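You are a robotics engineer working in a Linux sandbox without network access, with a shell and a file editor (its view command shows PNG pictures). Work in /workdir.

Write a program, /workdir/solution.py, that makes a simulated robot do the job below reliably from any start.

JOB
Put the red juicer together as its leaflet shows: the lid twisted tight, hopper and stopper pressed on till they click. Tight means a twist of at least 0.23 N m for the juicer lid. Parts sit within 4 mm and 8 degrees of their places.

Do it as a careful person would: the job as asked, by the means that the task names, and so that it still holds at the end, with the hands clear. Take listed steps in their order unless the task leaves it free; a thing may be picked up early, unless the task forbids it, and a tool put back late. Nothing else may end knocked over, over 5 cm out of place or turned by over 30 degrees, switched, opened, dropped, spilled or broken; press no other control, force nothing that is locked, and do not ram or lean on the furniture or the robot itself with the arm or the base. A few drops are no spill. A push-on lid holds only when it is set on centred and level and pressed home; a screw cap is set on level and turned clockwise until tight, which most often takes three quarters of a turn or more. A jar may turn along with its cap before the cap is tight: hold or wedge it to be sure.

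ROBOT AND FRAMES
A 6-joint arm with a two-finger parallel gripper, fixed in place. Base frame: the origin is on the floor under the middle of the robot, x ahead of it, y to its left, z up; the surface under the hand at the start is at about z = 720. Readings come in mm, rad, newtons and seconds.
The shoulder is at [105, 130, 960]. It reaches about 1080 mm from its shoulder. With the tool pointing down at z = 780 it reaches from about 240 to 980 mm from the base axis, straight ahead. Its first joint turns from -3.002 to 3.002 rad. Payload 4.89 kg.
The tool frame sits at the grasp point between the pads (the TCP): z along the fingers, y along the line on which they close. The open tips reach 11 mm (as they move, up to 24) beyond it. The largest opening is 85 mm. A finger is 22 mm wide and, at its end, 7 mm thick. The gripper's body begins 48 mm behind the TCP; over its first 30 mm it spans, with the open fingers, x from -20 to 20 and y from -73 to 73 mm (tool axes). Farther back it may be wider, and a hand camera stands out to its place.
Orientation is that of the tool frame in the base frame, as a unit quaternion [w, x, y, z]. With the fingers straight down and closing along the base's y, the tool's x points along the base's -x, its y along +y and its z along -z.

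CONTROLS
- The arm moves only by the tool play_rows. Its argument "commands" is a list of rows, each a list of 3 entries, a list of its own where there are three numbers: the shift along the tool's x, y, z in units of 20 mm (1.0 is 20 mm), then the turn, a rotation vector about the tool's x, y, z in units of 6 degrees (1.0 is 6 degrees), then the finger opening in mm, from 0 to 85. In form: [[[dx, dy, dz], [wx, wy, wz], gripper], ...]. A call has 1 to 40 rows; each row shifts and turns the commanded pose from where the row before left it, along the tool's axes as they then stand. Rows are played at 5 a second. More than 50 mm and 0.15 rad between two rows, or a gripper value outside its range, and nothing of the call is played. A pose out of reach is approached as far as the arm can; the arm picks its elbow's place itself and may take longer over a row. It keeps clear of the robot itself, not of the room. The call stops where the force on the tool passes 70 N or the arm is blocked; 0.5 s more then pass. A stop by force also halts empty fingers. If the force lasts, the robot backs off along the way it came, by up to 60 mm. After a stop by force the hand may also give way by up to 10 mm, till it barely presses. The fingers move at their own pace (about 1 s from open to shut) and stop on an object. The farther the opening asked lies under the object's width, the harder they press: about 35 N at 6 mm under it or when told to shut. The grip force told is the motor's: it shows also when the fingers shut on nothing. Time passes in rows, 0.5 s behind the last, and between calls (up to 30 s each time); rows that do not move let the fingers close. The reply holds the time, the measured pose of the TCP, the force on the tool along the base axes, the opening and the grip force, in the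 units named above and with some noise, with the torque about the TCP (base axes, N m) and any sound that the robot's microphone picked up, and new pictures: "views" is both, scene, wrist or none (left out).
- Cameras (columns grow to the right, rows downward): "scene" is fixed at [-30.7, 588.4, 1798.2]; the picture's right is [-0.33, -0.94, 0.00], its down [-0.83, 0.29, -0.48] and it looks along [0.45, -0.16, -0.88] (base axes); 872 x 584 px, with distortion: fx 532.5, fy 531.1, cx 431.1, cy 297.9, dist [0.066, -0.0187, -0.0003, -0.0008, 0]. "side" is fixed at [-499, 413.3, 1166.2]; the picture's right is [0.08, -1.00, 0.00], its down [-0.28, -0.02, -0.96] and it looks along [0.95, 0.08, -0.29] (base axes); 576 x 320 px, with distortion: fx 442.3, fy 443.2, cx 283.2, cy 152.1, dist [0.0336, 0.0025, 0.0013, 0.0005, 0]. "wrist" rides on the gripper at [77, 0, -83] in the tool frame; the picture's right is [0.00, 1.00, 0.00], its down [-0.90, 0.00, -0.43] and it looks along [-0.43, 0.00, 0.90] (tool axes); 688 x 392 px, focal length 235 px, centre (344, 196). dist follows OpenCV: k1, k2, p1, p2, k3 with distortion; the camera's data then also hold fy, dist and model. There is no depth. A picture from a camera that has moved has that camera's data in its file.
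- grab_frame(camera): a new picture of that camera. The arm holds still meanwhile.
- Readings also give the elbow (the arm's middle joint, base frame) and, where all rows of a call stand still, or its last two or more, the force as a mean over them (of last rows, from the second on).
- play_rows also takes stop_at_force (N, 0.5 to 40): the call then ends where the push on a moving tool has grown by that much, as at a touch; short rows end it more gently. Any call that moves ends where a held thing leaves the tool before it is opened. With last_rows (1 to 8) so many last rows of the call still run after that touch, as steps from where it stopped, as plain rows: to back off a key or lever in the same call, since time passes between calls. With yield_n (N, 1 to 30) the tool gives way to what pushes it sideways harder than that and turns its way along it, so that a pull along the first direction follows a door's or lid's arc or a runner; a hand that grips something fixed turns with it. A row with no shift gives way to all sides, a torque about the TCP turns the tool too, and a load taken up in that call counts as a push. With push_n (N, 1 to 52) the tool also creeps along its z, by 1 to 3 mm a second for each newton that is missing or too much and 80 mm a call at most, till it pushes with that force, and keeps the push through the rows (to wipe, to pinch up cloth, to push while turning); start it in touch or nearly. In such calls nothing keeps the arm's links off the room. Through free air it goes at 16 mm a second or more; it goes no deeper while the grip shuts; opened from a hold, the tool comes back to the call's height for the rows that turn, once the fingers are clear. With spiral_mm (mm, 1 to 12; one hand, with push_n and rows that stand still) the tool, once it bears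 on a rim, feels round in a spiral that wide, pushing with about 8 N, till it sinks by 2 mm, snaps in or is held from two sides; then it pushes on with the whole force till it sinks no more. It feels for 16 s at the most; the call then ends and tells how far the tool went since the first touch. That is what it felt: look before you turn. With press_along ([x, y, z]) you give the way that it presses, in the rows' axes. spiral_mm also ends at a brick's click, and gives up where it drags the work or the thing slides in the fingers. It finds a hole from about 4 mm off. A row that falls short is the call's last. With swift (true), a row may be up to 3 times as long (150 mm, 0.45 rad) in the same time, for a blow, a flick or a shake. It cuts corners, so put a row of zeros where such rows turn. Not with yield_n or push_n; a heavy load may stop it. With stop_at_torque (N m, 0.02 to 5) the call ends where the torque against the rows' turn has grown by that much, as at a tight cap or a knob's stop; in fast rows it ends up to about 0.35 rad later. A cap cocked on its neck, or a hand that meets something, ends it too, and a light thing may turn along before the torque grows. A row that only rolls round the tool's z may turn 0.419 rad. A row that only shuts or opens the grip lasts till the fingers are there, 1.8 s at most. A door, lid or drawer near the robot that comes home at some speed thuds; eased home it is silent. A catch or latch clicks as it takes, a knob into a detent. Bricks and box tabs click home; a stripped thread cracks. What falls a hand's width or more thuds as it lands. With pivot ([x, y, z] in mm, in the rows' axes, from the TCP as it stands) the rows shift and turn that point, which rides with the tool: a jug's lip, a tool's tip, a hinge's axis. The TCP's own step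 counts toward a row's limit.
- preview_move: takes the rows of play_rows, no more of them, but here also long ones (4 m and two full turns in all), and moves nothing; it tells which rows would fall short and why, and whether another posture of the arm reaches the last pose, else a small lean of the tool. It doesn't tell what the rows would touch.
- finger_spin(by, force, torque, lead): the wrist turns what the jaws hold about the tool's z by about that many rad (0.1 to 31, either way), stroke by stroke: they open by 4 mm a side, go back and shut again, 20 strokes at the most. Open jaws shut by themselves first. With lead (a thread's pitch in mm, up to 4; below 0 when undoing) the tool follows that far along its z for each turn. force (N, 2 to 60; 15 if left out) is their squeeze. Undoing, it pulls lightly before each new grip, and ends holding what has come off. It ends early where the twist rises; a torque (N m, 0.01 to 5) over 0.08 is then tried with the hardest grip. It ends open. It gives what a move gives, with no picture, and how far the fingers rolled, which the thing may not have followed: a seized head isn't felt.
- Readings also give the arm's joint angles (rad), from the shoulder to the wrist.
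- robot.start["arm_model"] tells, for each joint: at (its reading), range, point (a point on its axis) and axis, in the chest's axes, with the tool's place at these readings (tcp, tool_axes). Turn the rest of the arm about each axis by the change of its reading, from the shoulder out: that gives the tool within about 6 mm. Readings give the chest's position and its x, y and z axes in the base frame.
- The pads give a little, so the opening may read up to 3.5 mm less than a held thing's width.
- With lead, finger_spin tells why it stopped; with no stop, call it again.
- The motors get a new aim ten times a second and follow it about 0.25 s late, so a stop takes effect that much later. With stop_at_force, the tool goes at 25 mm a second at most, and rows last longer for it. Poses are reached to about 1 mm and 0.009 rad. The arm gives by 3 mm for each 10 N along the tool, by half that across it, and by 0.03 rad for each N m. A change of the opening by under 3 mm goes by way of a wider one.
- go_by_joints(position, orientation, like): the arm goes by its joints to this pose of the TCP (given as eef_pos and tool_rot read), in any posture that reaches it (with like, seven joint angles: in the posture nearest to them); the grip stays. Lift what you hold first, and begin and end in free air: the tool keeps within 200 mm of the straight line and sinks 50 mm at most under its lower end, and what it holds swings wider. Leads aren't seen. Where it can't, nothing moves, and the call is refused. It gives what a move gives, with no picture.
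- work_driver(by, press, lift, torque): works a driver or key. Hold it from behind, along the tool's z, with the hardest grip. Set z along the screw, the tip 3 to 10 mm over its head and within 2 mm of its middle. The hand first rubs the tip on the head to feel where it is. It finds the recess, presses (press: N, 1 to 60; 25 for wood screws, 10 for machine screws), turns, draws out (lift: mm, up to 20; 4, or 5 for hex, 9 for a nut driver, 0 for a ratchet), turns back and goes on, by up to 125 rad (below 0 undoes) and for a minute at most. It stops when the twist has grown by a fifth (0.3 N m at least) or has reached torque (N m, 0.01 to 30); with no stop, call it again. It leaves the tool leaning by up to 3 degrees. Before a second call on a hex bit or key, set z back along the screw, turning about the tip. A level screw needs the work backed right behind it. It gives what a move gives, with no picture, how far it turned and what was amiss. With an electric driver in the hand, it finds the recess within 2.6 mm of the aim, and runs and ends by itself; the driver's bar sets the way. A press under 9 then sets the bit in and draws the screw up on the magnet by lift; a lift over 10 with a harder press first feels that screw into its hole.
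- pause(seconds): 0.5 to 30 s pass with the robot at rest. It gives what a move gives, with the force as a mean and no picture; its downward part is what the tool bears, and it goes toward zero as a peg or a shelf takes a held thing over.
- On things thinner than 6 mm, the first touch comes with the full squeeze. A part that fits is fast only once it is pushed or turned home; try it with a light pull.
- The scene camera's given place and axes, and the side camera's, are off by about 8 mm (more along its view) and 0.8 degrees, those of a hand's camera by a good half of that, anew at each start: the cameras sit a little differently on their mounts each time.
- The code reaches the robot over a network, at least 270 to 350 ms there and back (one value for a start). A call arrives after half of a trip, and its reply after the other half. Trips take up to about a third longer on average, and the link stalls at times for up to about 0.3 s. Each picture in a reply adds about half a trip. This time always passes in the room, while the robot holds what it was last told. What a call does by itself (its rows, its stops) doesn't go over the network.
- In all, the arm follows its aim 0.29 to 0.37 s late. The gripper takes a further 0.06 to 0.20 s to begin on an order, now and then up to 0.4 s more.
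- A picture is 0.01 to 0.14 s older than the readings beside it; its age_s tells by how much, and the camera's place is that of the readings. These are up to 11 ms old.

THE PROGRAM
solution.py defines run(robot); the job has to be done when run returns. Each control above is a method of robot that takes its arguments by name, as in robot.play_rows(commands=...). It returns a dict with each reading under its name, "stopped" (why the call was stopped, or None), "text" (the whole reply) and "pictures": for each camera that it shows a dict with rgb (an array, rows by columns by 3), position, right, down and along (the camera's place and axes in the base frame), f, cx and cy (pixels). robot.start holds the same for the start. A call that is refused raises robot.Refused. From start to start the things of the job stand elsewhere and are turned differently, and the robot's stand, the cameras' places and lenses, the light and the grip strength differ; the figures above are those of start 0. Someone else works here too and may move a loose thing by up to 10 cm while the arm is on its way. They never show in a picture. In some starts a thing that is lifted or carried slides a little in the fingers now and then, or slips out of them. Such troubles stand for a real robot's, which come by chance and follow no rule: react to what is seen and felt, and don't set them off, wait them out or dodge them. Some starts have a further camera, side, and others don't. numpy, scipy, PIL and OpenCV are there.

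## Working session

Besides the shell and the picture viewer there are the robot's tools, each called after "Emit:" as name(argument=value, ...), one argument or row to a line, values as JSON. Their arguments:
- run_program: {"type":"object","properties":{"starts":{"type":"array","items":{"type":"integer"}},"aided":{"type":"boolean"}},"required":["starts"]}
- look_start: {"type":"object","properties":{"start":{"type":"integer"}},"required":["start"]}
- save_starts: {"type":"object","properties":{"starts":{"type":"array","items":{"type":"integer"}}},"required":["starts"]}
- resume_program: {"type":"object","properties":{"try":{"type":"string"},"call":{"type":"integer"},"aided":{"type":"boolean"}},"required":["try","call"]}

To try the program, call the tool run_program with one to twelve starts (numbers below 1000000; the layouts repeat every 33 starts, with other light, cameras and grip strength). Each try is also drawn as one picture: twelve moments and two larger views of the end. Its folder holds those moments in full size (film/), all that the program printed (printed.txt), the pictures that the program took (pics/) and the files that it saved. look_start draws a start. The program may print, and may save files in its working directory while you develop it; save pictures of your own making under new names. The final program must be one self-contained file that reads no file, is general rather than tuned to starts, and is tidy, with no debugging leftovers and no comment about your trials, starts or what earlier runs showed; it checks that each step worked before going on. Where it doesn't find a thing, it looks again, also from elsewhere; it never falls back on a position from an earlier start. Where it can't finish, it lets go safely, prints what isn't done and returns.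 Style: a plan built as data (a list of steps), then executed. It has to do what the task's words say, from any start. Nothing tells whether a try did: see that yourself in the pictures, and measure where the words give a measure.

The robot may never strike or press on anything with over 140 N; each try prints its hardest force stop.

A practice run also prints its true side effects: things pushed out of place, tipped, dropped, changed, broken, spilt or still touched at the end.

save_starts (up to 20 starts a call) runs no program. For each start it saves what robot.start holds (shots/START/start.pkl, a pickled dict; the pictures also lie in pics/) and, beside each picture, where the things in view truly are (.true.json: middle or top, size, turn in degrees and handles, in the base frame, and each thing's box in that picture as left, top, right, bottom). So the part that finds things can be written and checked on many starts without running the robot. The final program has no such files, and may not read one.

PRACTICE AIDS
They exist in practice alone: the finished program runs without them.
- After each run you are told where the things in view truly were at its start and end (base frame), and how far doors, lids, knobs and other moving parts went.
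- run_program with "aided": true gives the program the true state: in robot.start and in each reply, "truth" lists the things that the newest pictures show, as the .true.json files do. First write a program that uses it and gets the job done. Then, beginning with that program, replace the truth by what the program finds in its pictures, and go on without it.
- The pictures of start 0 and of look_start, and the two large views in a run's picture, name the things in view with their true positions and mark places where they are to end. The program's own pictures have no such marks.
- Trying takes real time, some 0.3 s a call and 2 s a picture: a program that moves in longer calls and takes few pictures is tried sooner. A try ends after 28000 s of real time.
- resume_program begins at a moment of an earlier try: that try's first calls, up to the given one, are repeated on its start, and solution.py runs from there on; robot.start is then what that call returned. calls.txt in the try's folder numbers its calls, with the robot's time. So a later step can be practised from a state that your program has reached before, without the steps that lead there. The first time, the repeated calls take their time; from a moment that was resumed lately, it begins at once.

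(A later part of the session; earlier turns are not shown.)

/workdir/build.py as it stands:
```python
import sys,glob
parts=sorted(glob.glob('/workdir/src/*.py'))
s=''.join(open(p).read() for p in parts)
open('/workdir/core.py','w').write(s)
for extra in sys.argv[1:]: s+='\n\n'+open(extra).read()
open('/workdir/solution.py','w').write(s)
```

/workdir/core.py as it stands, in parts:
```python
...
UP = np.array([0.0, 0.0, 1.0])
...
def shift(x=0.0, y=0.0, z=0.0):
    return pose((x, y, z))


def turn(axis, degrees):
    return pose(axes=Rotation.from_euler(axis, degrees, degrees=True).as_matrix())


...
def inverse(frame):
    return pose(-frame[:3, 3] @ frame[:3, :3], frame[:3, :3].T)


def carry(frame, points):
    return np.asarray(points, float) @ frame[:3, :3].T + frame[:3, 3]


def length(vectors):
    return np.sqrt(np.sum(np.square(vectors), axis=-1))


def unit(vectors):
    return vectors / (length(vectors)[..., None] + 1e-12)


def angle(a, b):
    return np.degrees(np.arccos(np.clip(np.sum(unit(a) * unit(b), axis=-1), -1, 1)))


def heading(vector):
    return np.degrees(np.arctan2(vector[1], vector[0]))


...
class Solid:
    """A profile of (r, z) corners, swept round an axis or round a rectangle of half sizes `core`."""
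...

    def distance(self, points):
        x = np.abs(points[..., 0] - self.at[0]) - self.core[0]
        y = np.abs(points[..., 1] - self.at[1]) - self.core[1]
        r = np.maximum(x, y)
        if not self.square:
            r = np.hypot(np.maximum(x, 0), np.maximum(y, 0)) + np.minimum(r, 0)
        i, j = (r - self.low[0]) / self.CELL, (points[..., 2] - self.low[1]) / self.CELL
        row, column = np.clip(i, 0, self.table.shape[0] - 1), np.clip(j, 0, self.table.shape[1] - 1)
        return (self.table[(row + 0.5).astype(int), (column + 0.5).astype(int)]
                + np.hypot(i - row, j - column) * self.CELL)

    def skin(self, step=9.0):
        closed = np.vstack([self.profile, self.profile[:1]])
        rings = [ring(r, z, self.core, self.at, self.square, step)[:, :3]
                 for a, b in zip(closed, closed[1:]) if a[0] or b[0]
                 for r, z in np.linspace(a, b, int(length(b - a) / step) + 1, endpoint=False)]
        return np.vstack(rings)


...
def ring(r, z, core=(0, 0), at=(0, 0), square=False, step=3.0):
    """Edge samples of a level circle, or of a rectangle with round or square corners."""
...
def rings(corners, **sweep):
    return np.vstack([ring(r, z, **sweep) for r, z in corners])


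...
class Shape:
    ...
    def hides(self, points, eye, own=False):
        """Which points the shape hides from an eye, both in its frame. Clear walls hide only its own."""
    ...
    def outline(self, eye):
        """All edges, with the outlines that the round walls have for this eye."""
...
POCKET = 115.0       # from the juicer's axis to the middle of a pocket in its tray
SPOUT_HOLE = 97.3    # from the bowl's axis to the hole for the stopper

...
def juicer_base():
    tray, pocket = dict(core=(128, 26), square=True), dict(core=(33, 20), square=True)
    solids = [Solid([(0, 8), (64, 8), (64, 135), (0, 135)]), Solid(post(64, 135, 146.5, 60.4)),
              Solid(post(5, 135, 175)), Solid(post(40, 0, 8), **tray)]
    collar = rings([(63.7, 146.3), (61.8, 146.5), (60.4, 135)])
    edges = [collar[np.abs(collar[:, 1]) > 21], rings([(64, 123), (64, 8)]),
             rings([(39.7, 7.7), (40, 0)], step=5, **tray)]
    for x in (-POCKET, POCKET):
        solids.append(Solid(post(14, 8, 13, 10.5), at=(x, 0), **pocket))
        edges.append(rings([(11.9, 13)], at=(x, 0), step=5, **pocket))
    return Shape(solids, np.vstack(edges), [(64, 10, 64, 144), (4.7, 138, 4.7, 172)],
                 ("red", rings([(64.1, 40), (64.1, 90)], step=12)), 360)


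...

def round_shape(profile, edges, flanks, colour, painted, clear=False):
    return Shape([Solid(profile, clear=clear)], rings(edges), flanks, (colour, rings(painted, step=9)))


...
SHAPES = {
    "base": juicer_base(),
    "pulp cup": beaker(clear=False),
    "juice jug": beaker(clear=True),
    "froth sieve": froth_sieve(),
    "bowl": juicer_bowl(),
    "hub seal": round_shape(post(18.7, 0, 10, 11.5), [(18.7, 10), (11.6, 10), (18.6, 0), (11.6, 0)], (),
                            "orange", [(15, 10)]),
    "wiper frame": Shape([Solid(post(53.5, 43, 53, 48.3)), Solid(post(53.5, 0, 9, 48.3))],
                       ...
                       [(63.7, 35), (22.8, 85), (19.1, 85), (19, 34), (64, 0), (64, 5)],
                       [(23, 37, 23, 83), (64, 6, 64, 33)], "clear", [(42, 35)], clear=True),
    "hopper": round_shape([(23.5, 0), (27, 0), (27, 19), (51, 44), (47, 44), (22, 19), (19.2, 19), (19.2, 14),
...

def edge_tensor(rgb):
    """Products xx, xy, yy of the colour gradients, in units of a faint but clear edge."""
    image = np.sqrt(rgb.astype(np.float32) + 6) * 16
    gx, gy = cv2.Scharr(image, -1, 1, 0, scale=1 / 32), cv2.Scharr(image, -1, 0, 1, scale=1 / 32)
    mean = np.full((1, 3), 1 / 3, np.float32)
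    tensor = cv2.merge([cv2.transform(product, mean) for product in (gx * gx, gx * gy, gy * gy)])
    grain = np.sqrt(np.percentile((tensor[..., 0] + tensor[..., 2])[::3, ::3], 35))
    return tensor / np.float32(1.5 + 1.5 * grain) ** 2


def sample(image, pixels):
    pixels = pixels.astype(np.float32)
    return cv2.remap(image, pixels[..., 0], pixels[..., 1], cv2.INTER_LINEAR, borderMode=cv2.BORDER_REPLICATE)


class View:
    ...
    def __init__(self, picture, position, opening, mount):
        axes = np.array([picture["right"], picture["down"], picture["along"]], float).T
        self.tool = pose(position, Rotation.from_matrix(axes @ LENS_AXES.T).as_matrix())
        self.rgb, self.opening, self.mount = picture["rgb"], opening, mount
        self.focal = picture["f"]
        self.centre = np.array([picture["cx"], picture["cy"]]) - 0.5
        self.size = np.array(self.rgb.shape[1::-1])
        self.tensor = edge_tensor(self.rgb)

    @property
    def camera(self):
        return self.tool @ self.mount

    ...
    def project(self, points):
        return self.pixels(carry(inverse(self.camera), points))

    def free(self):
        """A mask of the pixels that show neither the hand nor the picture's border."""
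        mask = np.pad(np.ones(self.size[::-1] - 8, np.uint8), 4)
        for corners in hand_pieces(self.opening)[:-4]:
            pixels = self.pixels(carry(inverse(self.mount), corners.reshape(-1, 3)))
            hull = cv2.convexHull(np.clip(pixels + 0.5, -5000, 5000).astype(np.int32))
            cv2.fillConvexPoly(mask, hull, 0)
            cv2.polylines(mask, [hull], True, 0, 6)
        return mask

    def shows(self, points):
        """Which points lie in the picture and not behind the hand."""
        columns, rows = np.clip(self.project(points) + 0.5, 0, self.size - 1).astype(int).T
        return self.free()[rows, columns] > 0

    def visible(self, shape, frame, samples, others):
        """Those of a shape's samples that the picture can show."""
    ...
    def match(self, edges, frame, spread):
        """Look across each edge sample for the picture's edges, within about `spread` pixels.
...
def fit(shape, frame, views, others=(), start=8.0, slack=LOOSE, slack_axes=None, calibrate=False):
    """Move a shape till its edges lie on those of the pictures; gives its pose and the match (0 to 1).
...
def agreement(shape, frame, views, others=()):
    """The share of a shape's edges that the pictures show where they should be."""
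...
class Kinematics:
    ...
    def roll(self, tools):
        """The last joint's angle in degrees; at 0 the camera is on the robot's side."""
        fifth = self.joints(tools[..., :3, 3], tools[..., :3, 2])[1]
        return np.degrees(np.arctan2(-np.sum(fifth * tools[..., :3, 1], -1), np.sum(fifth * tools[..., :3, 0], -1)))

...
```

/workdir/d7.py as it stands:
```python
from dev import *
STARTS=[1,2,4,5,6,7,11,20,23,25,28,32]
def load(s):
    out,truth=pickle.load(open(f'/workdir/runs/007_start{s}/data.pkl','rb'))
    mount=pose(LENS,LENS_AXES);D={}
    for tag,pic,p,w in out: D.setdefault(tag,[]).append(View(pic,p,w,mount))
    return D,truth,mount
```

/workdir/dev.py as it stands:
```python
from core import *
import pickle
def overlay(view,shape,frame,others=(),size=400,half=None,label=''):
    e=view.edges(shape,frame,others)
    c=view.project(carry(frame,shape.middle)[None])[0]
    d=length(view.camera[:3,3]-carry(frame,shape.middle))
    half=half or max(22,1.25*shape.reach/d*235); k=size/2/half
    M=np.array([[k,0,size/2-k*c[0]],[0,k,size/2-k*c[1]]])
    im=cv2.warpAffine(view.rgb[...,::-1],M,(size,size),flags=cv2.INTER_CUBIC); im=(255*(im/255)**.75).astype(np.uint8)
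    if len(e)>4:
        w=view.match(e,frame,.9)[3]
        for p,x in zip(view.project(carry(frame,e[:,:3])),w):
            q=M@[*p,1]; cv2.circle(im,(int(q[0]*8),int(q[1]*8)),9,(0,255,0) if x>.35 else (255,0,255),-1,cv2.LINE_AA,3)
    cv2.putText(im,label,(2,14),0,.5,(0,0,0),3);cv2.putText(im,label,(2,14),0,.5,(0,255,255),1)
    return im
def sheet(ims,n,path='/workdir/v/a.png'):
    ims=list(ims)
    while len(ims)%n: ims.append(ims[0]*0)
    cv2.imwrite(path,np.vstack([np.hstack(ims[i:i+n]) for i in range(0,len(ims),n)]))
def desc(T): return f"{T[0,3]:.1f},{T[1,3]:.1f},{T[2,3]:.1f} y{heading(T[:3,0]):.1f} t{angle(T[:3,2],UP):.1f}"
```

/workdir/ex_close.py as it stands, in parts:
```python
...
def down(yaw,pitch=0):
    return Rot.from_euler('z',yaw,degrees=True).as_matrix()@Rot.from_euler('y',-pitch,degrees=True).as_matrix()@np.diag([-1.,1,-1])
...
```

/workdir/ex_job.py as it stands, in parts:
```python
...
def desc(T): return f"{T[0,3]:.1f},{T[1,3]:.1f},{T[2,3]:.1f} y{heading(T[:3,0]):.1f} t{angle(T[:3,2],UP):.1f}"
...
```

View /workdir/v/a.png

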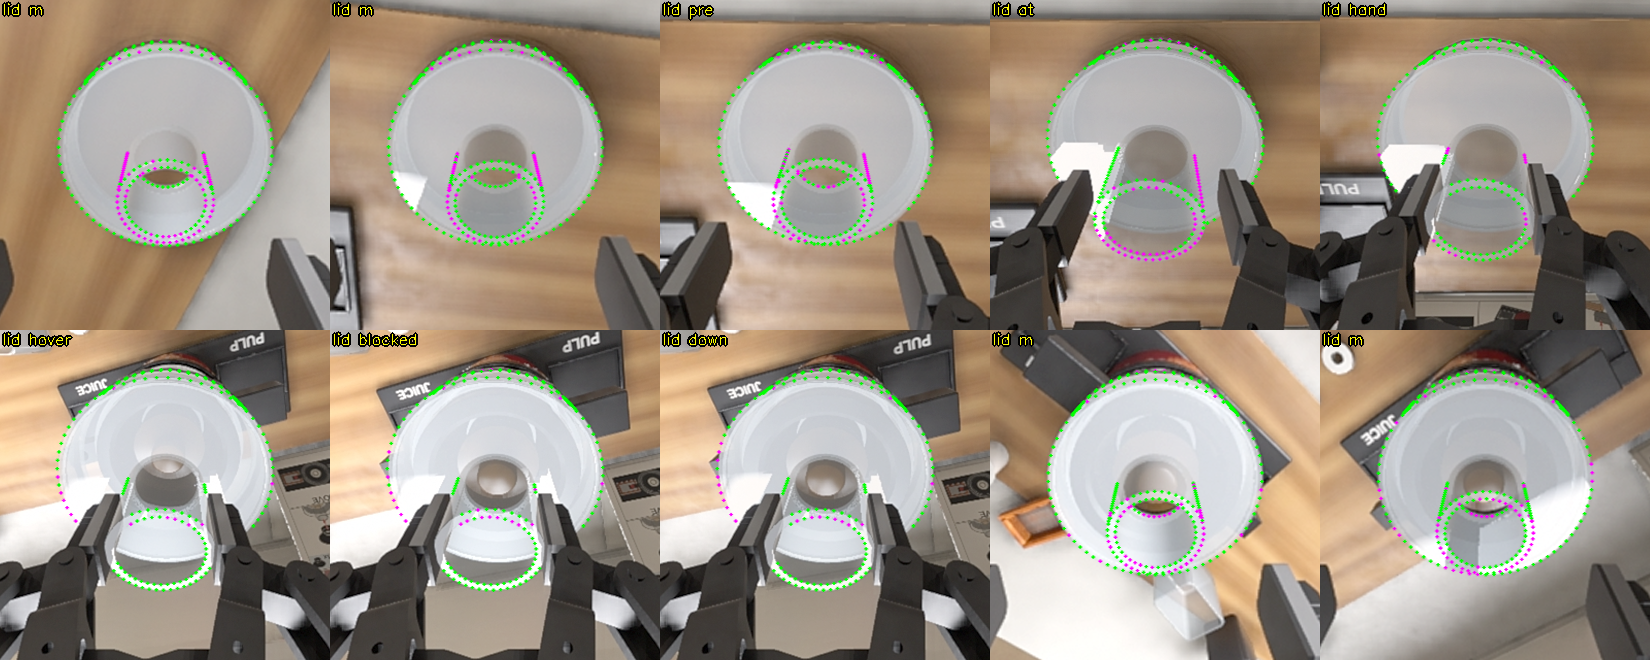

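```bash
cd /workdir && cat > t4.py <<'EOF'
from d7 import *
res=pickle.load(open('fit7.pkl','rb'));St={}
for s in STARTS:
    D,truth,m=load(s);m[:]=res[s][0];P=res[s][1]
    for n,F in P.items():
        S=SHAPES[n];oth=[(SHAPES[k],p) for k,p in P.items() if k!=n]
        for v in D['survey']+D.get(n,[]):
            pts=v.visible(S,F,S.paint[1],oth)
            if len(pts)<2: continue
            c=sample(v.rgb,v.project(carry(F,pts[:,:3]))[None])[0]
            St.setdefault(n,[]).append(np.median(cv2.cvtColor(c[None].astype(np.float32)/255,cv2.COLOR_RGB2HSV)[0]+[[0,0,0]],axis=0))
    for nm,pts in (('wood',[(u,v,0) for u in range(-450,450,40) for v in (-180,100)]),('table',[(u,-260,-8) for u in range(-450,450,40)]),('text',[(u*k,-50,9) for u in range(100,140,3) for k in(1,-1)])):
        for v in D['survey']:
            p=carry(P['base'],pts);p=p[v.shows(p)]
            if len(p)>3:
                c=sample(v.rgb,v.project(p)[None])[0];St.setdefault(nm,[]).append(np.percentile(cv2.cvtColor(c[None].astype(np.float32)/255,cv2.COLOR_RGB2HSV)[0],75 if nm=='text' else 50,axis=0))
for n,a in St.items():
    a=np.array(a);a[:,0]=(a[:,0]+60)%360-60;q=np.percentile(a,[2,15,50,85,98],axis=0)
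    print(f'{n:12}',len(a),'H',np.round(q[:,0]).astype(int),'S',np.round(q[:,1],2),'V',np.round(q[:,2],2))
EOF
python3 t4.py
```

```text
base         114 H [ -2   3   9  15 145] S [0.57 0.67 0.75 0.8  0.85] V [0.15 0.27 0.35 0.42 0.54]
pulp cup     62 H [ 17  23  27  33 218] S [0.07 0.12 0.25 0.4  0.58] V [0.02 0.05 0.11 0.19 0.26]
juice jug    64 H [ 20  26  32  50 189] S [0.02 0.04 0.13 0.31 0.37] V [0.35 0.49 0.63 0.76 0.87]
froth sieve  67 H [23 26 29 34 38] S [0.37 0.56 0.7  0.84 0.88] V [0.7  0.85 0.95 1.   1.  ]
bowl         43 H [ 18  26  33  45 112] S [0.05 0.08 0.19 0.33 0.43] V [0.09 0.1  0.12 0.21 0.31]
hub seal     60 H [22 25 27 30 42] S [0.37 0.64 0.82 0.84 0.88] V [0.52 0.67 0.83 0.99 1.  ]
wiper frame  55 H [ 19  20  30  60 232] S [0.02 0.04 0.08 0.17 0.26] V [0.15 0.2  0.25 0.34 0.45]
strainer     69 H [22 24 29 34 36] S [0.15 0.21 0.32 0.42 0.51] V [0.11 0.12 0.19 0.27 0.37]
auger        57 H [30 30 32 33 36] S [0.61 0.65 0.7  0.72 0.73] V [0.52 0.56 0.68 0.83 0.99]
lid          68 H [ 16  20  33  51 170] S [0.03 0.04 0.09 0.13 0.17] V [0.37 0.47 0.6  0.71 0.87]
hopper       59 H [ 13  20  31 127 265] S [0.03 0.06 0.12 0.24 0.32] V [0.1  0.12 0.14 0.2  0.27]
pusher       29 H [  0  26  33 138 210] S [0.   0.01 0.03 0.15 0.33] V [0.58 0.78 0.93 1.   1.  ]
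stopper      68 H [2 3 3 4 8] S [0.53 0.67 0.77 0.81 0.83] V [0.44 0.61 0.86 0.99 1.  ]
wood         60 H [26 27 29 32 37] S [0.36 0.47 0.55 0.58 0.63] V [0.38 0.44 0.56 0.67 0.78]
table        55 H [  2  28  37  57 159] S [0.   0.04 0.09 0.13 0.17] V [0.6  0.67 0.85 1.   1.  ]
text         60 H [ 20  26  42 180 226] S [0.02 0.05 0.09 0.14 0.18] V [0.64 0.78 0.84 0.93 0.98]
```

```bash
cd /workdir && python3 - <<'EOF'
p='src/a_shapes.py';s=open(p).read()
s=s.replace('''    def distance(self, points):
        return np.min([solid''','''    def rests(self):
        """The poses in which it lies still on level ground, upright first."""
        found, weight = [np.eye(4)], self.skin.mean(axis=0)
        for yaw in {0: [0], 180: [0, 90], 360: [90]}[self.repeats]:
            side = carry(turn("z", yaw), [*self.skin, weight])[:, ::2].astype(np.float32)
            hull = cv2.convexHull(side[:-1])[:, 0]
            for a, b in zip(hull, np.roll(hull, -1, axis=0)):
                along = unit(b - a)
                lean = np.degrees(np.arctan2(along[1], along[0])) % 360
                if 15 < lean < 181 and -3 < (side[-1] - a) @ along < length(b - a) + 3 and length(b - a) > 8:
                    lying = turn("y", lean) @ turn("z", yaw)
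                    found.append(shift(z=-carry(lying, self.skin)[:, 2].min()) @ lying)
        return found

    def distance(self, points):
        return np.min([solid''',1)
s=s.replace('''                 ("red", rings([(64.1, 40), (64.1, 90)], step=12)), 360)''','''                 ("red", rings([(64.1, 40), (64.1, 90)], step=12)), 360)''')
s=s.replace('''"clear", [(42, 35)], clear=True),''','''"clear", [(42, 35)]),''')
s=s.replace('''def round_shape(profile, edges, flanks, colour, painted, clear=False):
    return Shape([Solid(profile, clear=clear)],''','''def round_shape(profile, edges, flanks, colour, painted):
    return Shape([Solid(profile)],''')
s=s.replace('"orange", [(15, 10)]),','"orange", [(15, 10), (15, 0), (18.8, 5)]),')
s=s.replace("SPOUT_HOLE = 97.3 ","SPOUT_HOLE = 96.5 ")
open(p,'w').write(s)
EOF
cat > src/c_find.py <<'EOF'


# ---------------------------------------------------------------- finding things

COLOURS = {  # ranges of hue (degrees), saturation and brightness
    "red": ((-14, 16), (0.45, 2), (0.1, 2)),
    "orange": ((17, 45), (0.6, 2), (0.4, 2)),
    "amber": ((24, 45), (0.57, 2), (0.35, 2)),
    "dark": ((-999, 999), (-1, 0.7), (-1, 0.36)),
    "grey": ((-999, 999), (-1, 0.4), (-1, 0.52)),
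    "clear": ((-999, 999), (-1, 0.45), (0.33, 2)),
    "white": ((-999, 999), (-1, 0.3), (0.52, 2)),
}


def has_colour(rgb, colour):
    """How well each pixel fits a colour, from 0 to 1."""
    hsv = cv2.cvtColor(rgb.astype(np.float32) / 255, cv2.COLOR_RGB2HSV)
    hsv[..., 0] = (hsv[..., 0] + 180) % 360 - 180
    low, high = np.array(COLOURS[colour], np.float32).T
    return np.clip(0.5 + np.minimum(hsv - low, high - hsv) / np.float32([8, 0.14, 0.12]), 0, 1).min(axis=-1)


def colour_share(shape, frame, paint, views, others=()):
    """The share of a shape's painted points that show their colour."""
    colour, points = paint
    seen = [sample(view.rgb, view.project(carry(frame, shown[:, :3]))[None])
            for view in views if len(shown := view.visible(shape, frame, points, others))]
    return float(has_colour(np.hstack(seen), colour).mean()) if seen else 0.5


def likeness(shape, frame, views, others=()):
    """How well the pictures show a shape at a pose, by edges and colour: over 0.4 or so if it is there."""
    return agreement(shape, frame, views, others) * min(1.0, 0.3 + 1.2 * colour_share(shape, frame, shape.paint,
                                                                                      views, others))


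class Sweep:
    """What the pictures show on level planes over a patch of the table."""

    CELL, LAYER = 2.0, 8.0

    def __init__(self, views, middle, half):
        self.views, self.layers = views, {}
        self.corner = middle @ shift(-half[0], -half[1])
        self.size = tuple(int(2 * side / self.CELL) for side in half)

    def layer(self, index):
        """Edges, as a doubled angle, and the pictures themselves on one plane, each with its weight."""
        if index not in self.layers:
            columns, rows = np.meshgrid(*(np.arange(count) * self.CELL for count in self.size))
            cells = carry(self.corner, np.dstack([columns, rows, 0 * rows + index * self.LAYER]))
            edges, total, pictures = 0, 0.3, []
            for view in self.views:
                pixels = view.project(cells)
                weight = sample(view.free(), pixels).astype(np.float32)
                if weight.any():
                    picture = sample(cv2.GaussianBlur(view.rgb, (3, 3), 0.6), pixels)
                    xx, xy, yy = cv2.split(edge_tensor(picture, view.grain))
                    scale = weight / (cv2.dilate(xx + yy, np.ones((5, 5))) + 1.5)
                    edges, total = edges + np.array([xx - yy, 2 * xy]) * scale, total + weight
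                    pictures.append((picture, weight))
            edges = [cv2.GaussianBlur(part, (0, 0), 1.2) for part in (edges + np.zeros((2, *rows.shape))) / total]
            self.layers[index] = np.float32(edges), [(picture, weight / total) for picture, weight in pictures]
        return self.layers[index]

    def gather(self, field, points, weights):
        """For each cell, the weighted sum of a field at points round it."""
        reach = int(np.abs(points[:, :2]).max() / self.CELL) + 2
        kernel = np.zeros((2 * reach + 1, 2 * reach + 1), np.float32)
        columns, rows = (np.rint(points[:, :2] / self.CELL).astype(int) + reach).T
        np.add.at(kernel, (rows, columns), weights)
        return cv2.filter2D(field, -1, kernel, borderType=cv2.BORDER_CONSTANT)

    def template(self, shape, rest, samples):
        """Samples of a resting shape, with the share of views from above that show each."""
        back = inverse(rest)
        eyes = [(170 * np.cos(t), 170 * np.sin(t), 380) for t in np.arange(6) * np.pi / 3]
        weights = np.mean([~shape.hides(samples[:, :3], carry(back, eye), True) for eye in eyes], axis=0)
        return carry(rest, samples[:, :3]), samples[:, 3:] @ rest[:3, :3].T, weights

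    def guesses(self, shape, rest, count):
        """The poses at which a shape that rests in this way fits best, each with its match."""
        rest = shift(*-carry(rest, shape.middle)[:2]) @ rest
        points, along, weights = self.template(shape, rest, shape.outline(carry(inverse(rest), (1, 1, 900))))
        weights = weights * (np.abs(along[:, 2]) < 0.6)
        painted, _, shown = self.template(shape, rest, shape.paint[1])
        levels, paint_levels = (np.rint(p[:, 2] / self.LAYER).astype(int) for p in (points, painted))
        colours = {level: sum(has_colour(picture, shape.paint[0]) * weight for picture, weight in self.layer(level)[1])
                   + np.zeros(self.size[::-1], np.float32) for level in set(paint_levels[shown > 0])}
        upright = abs(rest[2, 2]) > 0.99
        yaws = np.arange(0, (shape.repeats or 1) if upright else 360, 12 if upright else 18)
        maps = []
        for yaw in yaws:
            turned = turn("z", yaw)
            doubled = 2 * (np.arctan2(along[:, 1], along[:, 0]) + np.radians(yaw + 90))
            edges = sum(self.gather(field, carry(turned, points[levels == level]), (weights * part)[levels == level])
                        for level in set(levels[weights > 0])
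                        for field, part in zip(self.layer(level)[0], (np.cos(doubled), np.sin(doubled))))
            colour = sum(self.gather(field, carry(turned, painted[paint_levels == level]), shown[paint_levels == level])
                         for level, field in colours.items())
            maps.append(edges / weights.sum() * (0.15 + (colour + 0.01) / (shown.sum() + 0.02)))
        best, yaw = np.max(maps, axis=0), yaws[np.argmax(maps, axis=0)]
        rows, columns = np.nonzero((best == maximum_filter(best, 15)) & (best > 0))
        order = np.argsort(-best[rows, columns])[:count]
        return [(best[row, column], self.corner @ shift(column * self.CELL, row * self.CELL)
                 @ turn("z", yaw[row, column]) @ rest) for row, column in zip(rows[order], columns[order])]


def best_views(views, shape, frame, count=4):
    """The views that show most of a shape, from nearest."""
    points = carry(frame, shape.edges[::3, :3])
    worth = [view.shows(points).mean() ** 2 / length(view.camera[:3, 3] - frame[:3, 3]) for view in views]
    return [views[index] for index in np.argsort(worth)[::-1][:count] if worth[index] > 0]


def search(shape, sweep, rests, others=(), count=3):
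    """Poses that a shape may have, each with its likeness, the best first."""
    found = []
    for rest in rests:
        for _, guess in sweep.guesses(shape, rest, count):
            views = best_views(sweep.views, shape, guess)
            if views:
                start = 7 * views[0].focal / length(views[0].camera[:3, 3] - guess[:3, 3])
                frame = fit(shape, guess, views, others, start, slack=(9, 9, 6, 12, 12, 15))[0]
                found.append((likeness(shape, frame, views, others), frame))
    return sorted(found, key=lambda entry: -entry[0])
EOF
python3 - <<'EOF'
p='/workdir/src/b_sight.py';s=open(p).read()
a=s.index('def edge_tensor');b=s.index('def sample(')
s=s[:a]+'''def edge_tensor(rgb, grain=0.0):
    """Products xx, xy, yy of the colour gradients, in units of a faint edge that stands out from the grain."""
    image = np.sqrt(rgb.astype(np.float32) + 6) * 16
    gx, gy = cv2.Scharr(image, -1, 1, 0, scale=1 / 32), cv2.Scharr(image, -1, 0, 1, scale=1 / 32)
    mean = np.full((1, 3), 1 / 3 / (1.5 + 1.5 * grain) ** 2, np.float32)
    return cv2.merge([cv2.transform(product, mean) for product in (gx * gx, gx * gy, gy * gy)])


'''+s[b:]
s=s.replace('''        self.tensor = edge_tensor(self.rgb)
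''','''        self.grain = 1.5 * np.sqrt(np.percentile(edge_tensor(self.rgb)[::3, ::3, ::2].sum(axis=-1), 35))
        self.tensor = edge_tensor(self.rgb, self.grain)
        self.free = self.mask()
''')
s=s.replace("    def free(self):","    def mask(self):").replace('"""A mask of the pixels that show neither','"""The pixels that show neither').replace("self.free()[rows","self.free[rows")
s=s.replace("cv2.polylines(mask, [hull], True, 0, 6)","cv2.polylines(mask, [hull], True, 0, 6)")
open(p,'w').write(s)
p='/workdir/src/c_find.py';s=open(p).read()
s=s.replace("view.free()","view.free");open(p,'w').write(s)
EOF
sed -i 's/^def load(s):/def load(s,m=None):/; s/mount=pose(LENS,LENS_AXES);D={}/mount=pose(LENS,LENS_AXES) if m is None else m.copy();D={}/' d7.py
cat > t5.py <<'EOF'
from d7 import *
import time,sys
res=pickle.load(open('fit7.pkl','rb'))
for s in map(int,sys.argv[1:]):
    D,truth,m=load(s,res[s][0]);P=res[s][1];B=P['base'];t=time.time()
    sw=Sweep(D['survey']+D['base'][:2]+D['base'][3:],B@shift(0,-30,-4),(600,300));out=''
    for n,S in SHAPES.items():
        if n=='base':continue
        R=S.rests()[:2 if n=='pusher' else 1]
        f=search(S,sw,R,[(SHAPES['base'],B)]);c=np.array(truth[n]['centre'] if n in truth else carry(B,[100,-135,5]))
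        d=[length(carry(F,S.middle)-c) for _,F in f];good=[x[0] for x,e in zip(f,d) if e<9];bad=[x[0] for x,e in zip(f,d) if e>=9]
        g=max(good,default=0);b=max(bad,default=0)
        out+=f" {n[:5]}:{g:.2f}/{b:.2f}{'!!' if g<b+.05 else ''}"
    print(s,out,round(time.time()-t))
EOF
python3 build.py; python3 -c "
from core import *
for n,S in SHAPES.items(): print(n,[round(float(angle(R[:3,2],UP))) for R in S.rests()])
"; (python3 t5.py 1 2 4 5 6 7 & python3 t5.py 11 20 23 25 28 32; wait)
```

```text
base [0, 91, 154, 180]
pulp cup [0, 180, 90, 180, 90]
juice jug [0, 180, 90, 180, 90]
froth sieve [0, 180, 74, 180, 74]
bowl [0, 180, 90]
hub seal [0, 180, 90]
wiper frame [0, 90, 180]
strainer [0, 180, 71]
auger [0, 128, 180, 90]
lid [0, 129, 180, 90]
hopper [0, 180, 61]
pusher [0, 180, 85]
packing ring [0, 180, 90]
stopper [0, 180, 66, 90]
1  pulp :0.57/0.25 juice:0.50/0.24 froth:0.65/0.14 bowl:0.61/0.22 hub s:0.57/0.13 wiper:0.51/0.22 strai:0.60/0.27 auger:0.54/0.10 lid:0.61/0.11 hoppe:0.53/0.29 pushe:0.00/0.28!! packi:0.68/0.14 stopp:0.56/0.21 12
2  pulp :0.67/0.20 juice:0.61/0.09 froth:0.67/0.14 bowl:0.48/0.10 hub s:0.67/0.19 wiper:0.38/0.21 strai:0.68/0.24 auger:0.67/0.09 lid:0.54/0.18 hoppe:0.63/0.28 pushe:0.00/0.31!! packi:0.73/0.15 stopp:0.66/0.17 13
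4  pulp :0.60/0.46 juice:0.70/0.13 froth:0.62/0.21 bowl:0.54/0.17 hub s:0.63/0.14 wiper:0.54/0.17 strai:0.52/0.25 auger:0.65/0.12 lid:0.51/0.16 hoppe:0.00/0.26!! pushe:0.56/0.14 packi:0.70/0.12 stopp:0.57/0.15 13
5  pulp :0.65/0.23 juice:0.62/0.20 froth:0.61/0.08 bowl:0.60/0.18 hub s:0.58/0.14 wiper:0.43/0.22 strai:0.69/0.25 auger:0.58/0.07 lid:0.56/0.17 hoppe:0.00/0.30!! pushe:0.00/0.16!! packi:0.68/0.14 stopp:0.61/0.14 13
6  pulp :0.62/0.22 juice:0.69/0.23 froth:0.61/0.17 bowl:0.47/0.09 hub s:0.52/0.09 wiper:0.54/0.24 strai:0.54/0.17 auger:0.57/0.20 lid:0.60/0.11 hoppe:0.60/0.22 pushe:0.60/0.41 packi:0.69/0.13 stopp:0.72/0.20 13
7  pulp :0.57/0.23 juice:0.52/0.18 froth:0.65/0.19 bowl:0.52/0.11 hub s:0.64/0.18 wiper:0.57/0.21 strai:0.64/0.29 auger:0.62/0.11 lid:0.53/0.22 hoppe:0.63/0.29 pushe:0.65/0.33 packi:0.71/0.12 stopp:0.60/0.17 12
11  pulp :0.65/0.19 juice:0.57/0.13 froth:0.45/0.09 bowl:0.59/0.20 hub s:0.41/0.17 wiper:0.53/0.21 strai:0.57/0.23 auger:0.60/0.10 lid:0.58/0.14 hoppe:0.63/0.28 pushe:0.00/0.21!! packi:0.72/0.12 stopp:0.55/0.19 13
20  pulp :0.60/0.20 juice:0.67/0.19 froth:0.41/0.16 bowl:0.51/0.13 hub s:0.45/0.14 wiper:0.51/0.22 strai:0.59/0.24 auger:0.48/0.09 lid:0.62/0.14 hoppe:0.54/0.30 pushe:0.00/0.29!! packi:0.66/0.22 stopp:0.56/0.18 12
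23  pulp :0.65/0.24 juice:0.55/0.19 froth:0.56/0.10 bowl:0.50/0.15 hub s:0.64/0.20 wiper:0.55/0.23 strai:0.75/0.16 auger:0.56/0.14 lid:0.48/0.21 hoppe:0.64/0.29 pushe:0.00/0.22!! packi:0.71/0.17 stopp:0.63/0.17 13
25  pulp :0.60/0.23 juice:0.55/0.14 froth:0.61/0.17 bowl:0.46/0.08 hub s:0.63/0.11 wiper:0.37/0.18 strai:0.63/0.15 auger:0.50/0.11 lid:0.48/0.09 hoppe:0.54/0.28 pushe:0.00/0.22!! packi:0.65/0.16 stopp:0.62/0.17 13
28  pulp :0.59/0.26 juice:0.70/0.15 froth:0.62/0.27 bowl:0.56/0.18 hub s:0.61/0.13 wiper:0.55/0.19 strai:0.57/0.26 auger:0.63/0.11 lid:0.63/0.15 hoppe:0.65/0.30 pushe:0.62/0.33 packi:0.70/0.14 stopp:0.64/0.21 13
32  pulp :0.68/0.22 juice:0.54/0.31 froth:0.67/0.26 bowl:0.59/0.10 hub s:0.00/0.14!! wiper:0.36/0.24 strai:0.67/0.22 auger:0.56/0.12 lid:0.64/0.15 hoppe:0.00/0.29!! pushe:0.00/0.40!! packi:0.71/0.13 stopp:0.61/0.08 12
```

```bash
cd /workdir && python3 - <<'EOF'
p='/workdir/src/a_shapes.py';s=open(p).read()
a=s.index("    def rests(self)");b=s.index("    def distance(self, points):\n        return np.min([solid")
s=s[:a]+'''    def rests(self):
        """The poses in which it lies still on level ground: upright, on its sides and upside down."""
        tipped, weight = [], self.skin.mean(axis=0)
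        for yaw in {0: [0], 180: [0, 90], 360: [90]}[self.repeats]:
            side = carry(turn("z", yaw), [*self.skin, weight])[:, ::2].astype(np.float32)
            hull = cv2.convexHull(side[:-1])[:, 0]
            for a, b in zip(hull, np.roll(hull, -1, axis=0)):
                lean, size = heading(b - a), length(b - a)
                if 15 < lean < 165 and size > 8 and -3 < (side[-1] - a) @ unit(b - a) < size + 3:
                    tipped.append(turn("y", lean) @ turn("z", yaw))
        return [shift(z=-carry(rest, self.skin)[:, 2].min()) @ rest for rest in [np.eye(4), *tipped, turn("y", 180)]]

'''+s[b:]
open(p,'w').write(s)
p='/workdir/src/c_find.py';s=open(p).read()
s=s.replace('''    def guesses(self, shape, rest, count):
        """The poses at which a shape that rests in this way fits best, each with its match."""''','''    def guesses(self, shape, rest, others, count):
        """The poses, clear of other things, at which a shape that rests in this way fits best."""''')
a=s.index("        order = np.argsort(-best[rows");b=s.index("def best_views")
s=s[:a]+'''        found = []
        for index in np.argsort(-best[rows, columns]):
            row, column = rows[index], columns[index]
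            guess = self.corner @ shift(column * self.CELL, row * self.CELL) @ turn("z", yaw[row, column]) @ rest
            if not overlaps(shape, guess, others):
                found.append(guess)
            if len(found) == count:
                break
        return found


def overlaps(shape, frame, others):
    """Whether a shape would lie within one of the others, or round it."""
    middle = carry(frame, shape.middle)
    return any(length((middle - carry(place, other.middle))[:2]) < 0.6 * max(shape.radius, min(other.radius, 64))
               for other, place in others)


'''+s[b:]
a=s.index("def search(")
s=s[:a]+'''def search(shape, sweep, others=(), count=3, rests=None):
    """The pose that suits a shape best, with its likeness."""
    best, most = None, 0.0
    for rest in rests or shape.rests():
        for guess in sweep.guesses(shape, rest, others, count):
            views = best_views(sweep.views, shape, guess)
            near = [(other, place) for other, place in others if length(place[:2, 3] - guess[:2, 3]) < 300]
            if views:
                start = 7 * views[0].focal / length(views[0].camera[:3, 3] - guess[:3, 3])
                frame = fit(shape, guess, views, near, start, slack=(9, 9, 6, 12, 12, 15))[0]
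                score = likeness(shape, frame, views, near)
                if score > most and not overlaps(shape, frame, near):
                    best, most = frame, score
                if most > 0.5:
                    return best, most
    return best, most
'''
open(p,'w').write(s)
EOF
cat > t5.py <<'EOF'
from d7 import *
import time,sys
res=pickle.load(open('fit7.pkl','rb'))
ORDER=['lid','bowl','strainer','juice jug','froth sieve','packing ring','auger','stopper','hub seal','wiper frame','pulp cup','hopper','pusher']
for s in map(int,sys.argv[1:]):
    D,truth,m=load(s,res[s][0]);P=res[s][1];B=P['base'];t=time.time()
    sw=Sweep(D['survey']+D['base'][:2]+D['base'][3:],B@shift(0,-30,-4),(600,300));out='';known=[(SHAPES['base'],B)]
    for n in ORDER:
        S=SHAPES[n]
        F,sc=search(S,sw,known);c=np.array(truth[n]['centre'] if n in truth else carry(B,[100,-135,5]))
        d=length(carry(F,S.middle)-c)
        if sc>.35: known.append((S,F))
        if d>6 or sc<.45: out+=f" {n[:5]}:{sc:.2f},d{d:.0f},t{angle(F[:3,2],UP):.0f}/{truth[n]['tilt']}{'!!' if d>6 else ''}"
    print(s,out,round(time.time()-t))
EOF
python3 build.py; python3 -c "
from core import *
print({n:[round(float(angle(R[:3,2],UP))) for R in S.rests()] for n,S in SHAPES.items()})
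"; (python3 t5.py 1 2 4 5 6 7 & python3 t5.py 11 20 23 25 28 32; wait)
```

```text
{'base': [0, 91, 154, 180], 'pulp cup': [0, 90, 90, 180], 'juice jug': [0, 90, 90, 180], 'froth sieve': [0, 74, 74, 180], 'bowl': [0, 90, 180], 'hub seal': [0, 90, 180], 'wiper frame': [0, 90, 180], 'strainer': [0, 71, 180], 'auger': [0, 128, 90, 180], 'lid': [0, 129, 90, 180], 'hopper': [0, 61, 180], 'pusher': [0, 85, 180], 'packing ring': [0, 90, 180], 'stopper': [0, 66, 90, 180]}
1  pushe:0.17,d94,t80/0!! 14
2  wiper:0.38,d4,t3/8 pushe:0.26,d11,t87/85!! 29
4  hoppe:0.35,d2,t10/16 16
5  pushe:0.22,d5,t86/85 26
6  18
7  9
11  froth:0.49,d7,t162/0!! hub s:0.41,d3,t7/26 pushe:0.22,d567,t88/85!! 23
20  froth:0.44,d5,t169/0 hub s:0.57,d115,t84/0!! pushe:0.36,d0,t83/85 29
23  pushe:0.43,d3,t79/85 24
25  wiper:0.37,d3,t3/8 pushe:0.25,d222,t80/85!! 37
28  9
32  hub s:0.38,d359,t96/0!! wiper:0.36,d4,t2/7 pushe:0.23,d568,t82/85!! 23
```

```bash
cd /workdir && cat > t6.py <<'EOF'
from d7 import *
res=pickle.load(open('fit7.pkl','rb'));ims=[]
for s,n in ((1,'pusher'),(2,'pusher'),(5,'pusher'),(11,'pusher'),(25,'pusher'),(32,'pusher'),(32,'hub seal'),(20,'hub seal'),(2,'wiper frame')):
    D,truth,m=load(s,res[s][0]);P=res[s][1];S=SHAPES[n];c=np.array(truth[n]['centre']);B=P['base']
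    print(s,n,np.round(carry(inverse(B),c)),truth[n]['tilt'])
    sw=Sweep(D[n],shift(c[0],c[1],724),(100,100));F,sc=search(S,sw,[(SHAPES['base'],B)]);print('   close',desc(F),round(sc,2),agreement(S,F,D[n]))
    vs=best_views(D['survey']+D['base'],S,F,2)
    ims+=[overlay(v,S,F,size=200,label=f'{s}') for v in [D[n][0]]+vs]
sheet(ims,9)
EOF
python3 t6.py
```

```text
1 pusher [ 139. -279.   36.] 0
   close 437.5,283.3,720.1 y-0.0 t0.3 0.43 0.42767412197974125
2 pusher [104. 185.  13.] 85
   close 669.7,574.5,736.8 y14.6 t83.6 0.38 0.3779777578028751
5 pusher [ 137. -253.   12.] 85
   close 452.1,366.4,737.5 y-155.0 t84.8 0.44 0.4368742100372669
11 pusher [ 34. 202.  12.] 85
   close 808.7,600.5,732.3 y-127.0 t78.3 0.18 0.17967488375508894
25 pusher [ -99. -248.   13.] 85
   close 262.3,487.3,739.5 y172.9 t86.3 0.45 0.44880394016433955
32 pusher [-46. 191.  13.] 85
   close 748.2,644.5,737.4 y39.5 t85.9 0.44 0.5472428815576791
32 hub seal [ 154. -271.   -3.] 0
   close 594.6,206.6,729.0 y-180.0 t176.9 0.44 0.6478505715682948
20 hub seal [ 136. -222.   -3.] 0
   close 616.0,255.2,718.8 y0.0 t5.0 0.58 0.5841222253953305
2 wiper frame [-513.  -58.   24.] 8
   close 99.8,862.3,727.4 y0.2 t7.8 0.59 0.5948563724941258
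```

View /workdir/v/a.png

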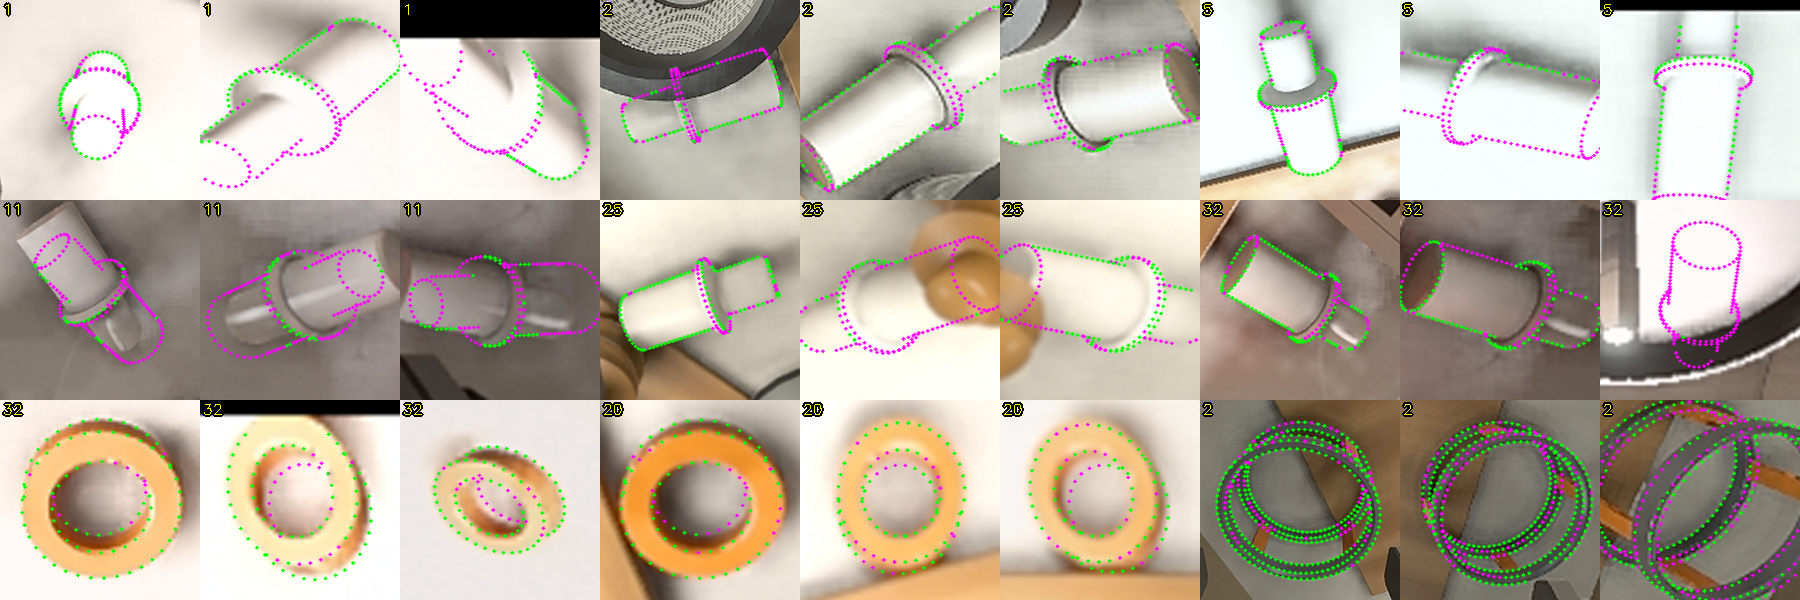

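```bash
cd /workdir && cat > t7.py <<'EOF'
from d7 import *
import sys
res=pickle.load(open('fit7.pkl','rb'));names=sys.argv[1].split(',');acc={n:[] for n in names}
for s in STARTS:
    D,truth,m=load(s,res[s][0]);P=res[s][1]
    for n in names:
        S=SHAPES[n]
        if n not in P: continue
        F=P[n]
        if truth[n]['tilt']==0:
            c=carry(F,S.middle);F=shift(c[0],c[1],(728 if truth[n]['centre'][2]-S.height/2>724 else 720)+P['base'][2,3]-728)@turn('z',heading(F[:3,0]))
            F=fit(S,F,D[n],start=1.5,slack=(3,3,.05,.01,.01,2))[0]
        elif S.radius<30: continue
        acc[n]+=[(v,F) for v in D[n]]
ims=[]
for n in names:
    S=SHAPES[n];core=S.solids[0].core;sq=S.solids[0].square;rm=S.solids[0].top_corner[0]
    rs=np.arange(max(2,rm-40),rm+4,.4);zs=np.arange(-4,S.height+5,.6);M=np.zeros((len(zs),len(rs)));N=M+8
    for v,F in acc[n]:
        eye=carry(inverse(F),v.camera[:3,3])
        for j,r in enumerate(rs):
            e0=ring(r,0,core,square=sq,step=7);E=np.repeat(e0[None],len(zs),0);E[:,:,2]=zs[:,None];E=E.reshape(-1,6)
            ok=v.shows(carry(F,E[:,:3]))
            if j%4==0 or len(E)!=len(hid): hid=S.hides(E[:,:3]+2.*unit(eye-E[:,:3]),eye,True)
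            ok&=~hid
            w=v.match(E,F,.45)[3]*ok
            M[:,j]+=w.reshape(len(zs),-1).sum(1);N[:,j]+=ok.reshape(len(zs),-1).sum(1)
    A=M/(N+30);k=7;im=cv2.applyColorMap(np.clip(A*330,0,255).astype(np.uint8),cv2.COLORMAP_INFERNO)
    im=cv2.resize(im,(int(len(rs)*.4*k),int(len(zs)*.6*k)),interpolation=cv2.INTER_LINEAR)
    px=lambda r,z:(int((r-rs[0]+.2)*k),int((z-zs[0]+.3)*k))
    cv2.polylines(im,[np.array([px(*p) for p in S.solids[0].profile])],True,(255,255,0),1)
    im=im[::-1].copy();can=np.zeros((700,im.shape[1]+6,3),np.uint8);can[-im.shape[0]:,:im.shape[1]]=im;cv2.putText(can,n,(2,14),0,.5,(0,255,255));ims.append(can)
    i,j=np.nonzero((A==maximum_filter(A,(7,7)))&(A>.4));print(n,len(acc[n]),sorted([(round(float(zs[a]),1),round(float(rs[b]),1),round(float(A[a,b]),2)) for a,b in zip(i,j)]))
cv2.imwrite(sys.argv[2],np.hstack(ims))
EOF
(python3 t7.py 'pusher,hub seal,stopper,auger,juice jug' v/a.png & python3 t7.py 'lid,hopper,pulp cup,froth sieve' v/b.png; wait); python3 -c "
import cv2,numpy as np
cv2.imwrite('v/a.png',np.hstack([cv2.imread('v/a.png'),cv2.imread('v/b.png')]))"
```

```text
pusher 10 [(1.4, 18.0, 0.43), (53.6, 22.8, 0.51), (87.8, 11.2, 0.41)]
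hub seal 18 [(0.8, 18.8, 0.44), (8.0, 11.6, 0.41), (9.2, 18.8, 0.56)]
stopper 24 [(9.2, 9.2, 0.5), (22.4, 8.8, 0.45)]
auger 14 [(2.0, 28.8, 0.47), (47.0, 28.8, 0.54)]
juice jug 24 [(-2.8, 8.4, 0.42), (4.4, 10.0, 0.52), (87.2, 7.6, 0.47), (87.8, 9.6, 0.49)]
lid 24 [(8.0, 64.0, 0.6), (24.2, 60.4, 0.41), (33.2, 64.0, 0.58)]
hopper 24 [(2.0, 23.8, 0.41), (4.4, 22.2, 0.41), (18.8, 19.0, 0.47), (19.4, 21.4, 0.45), (44.0, 47.0, 0.51), (44.0, 50.6, 0.7)]
pulp cup 24 [(-2.8, 8.4, 0.44), (4.4, 10.0, 0.44), (87.2, 9.6, 0.47), (88.4, 7.2, 0.41)]
froth sieve 24 [(-4.0, 11.2, 0.4), (2.0, 8.0, 0.5), (3.2, 12.8, 0.44), (12.2, 14.8, 0.47), (15.2, 10.0, 0.48), (18.8, 7.6, 0.63), (21.2, 15.2, 0.55), (22.4, 10.0, 0.42)]
```

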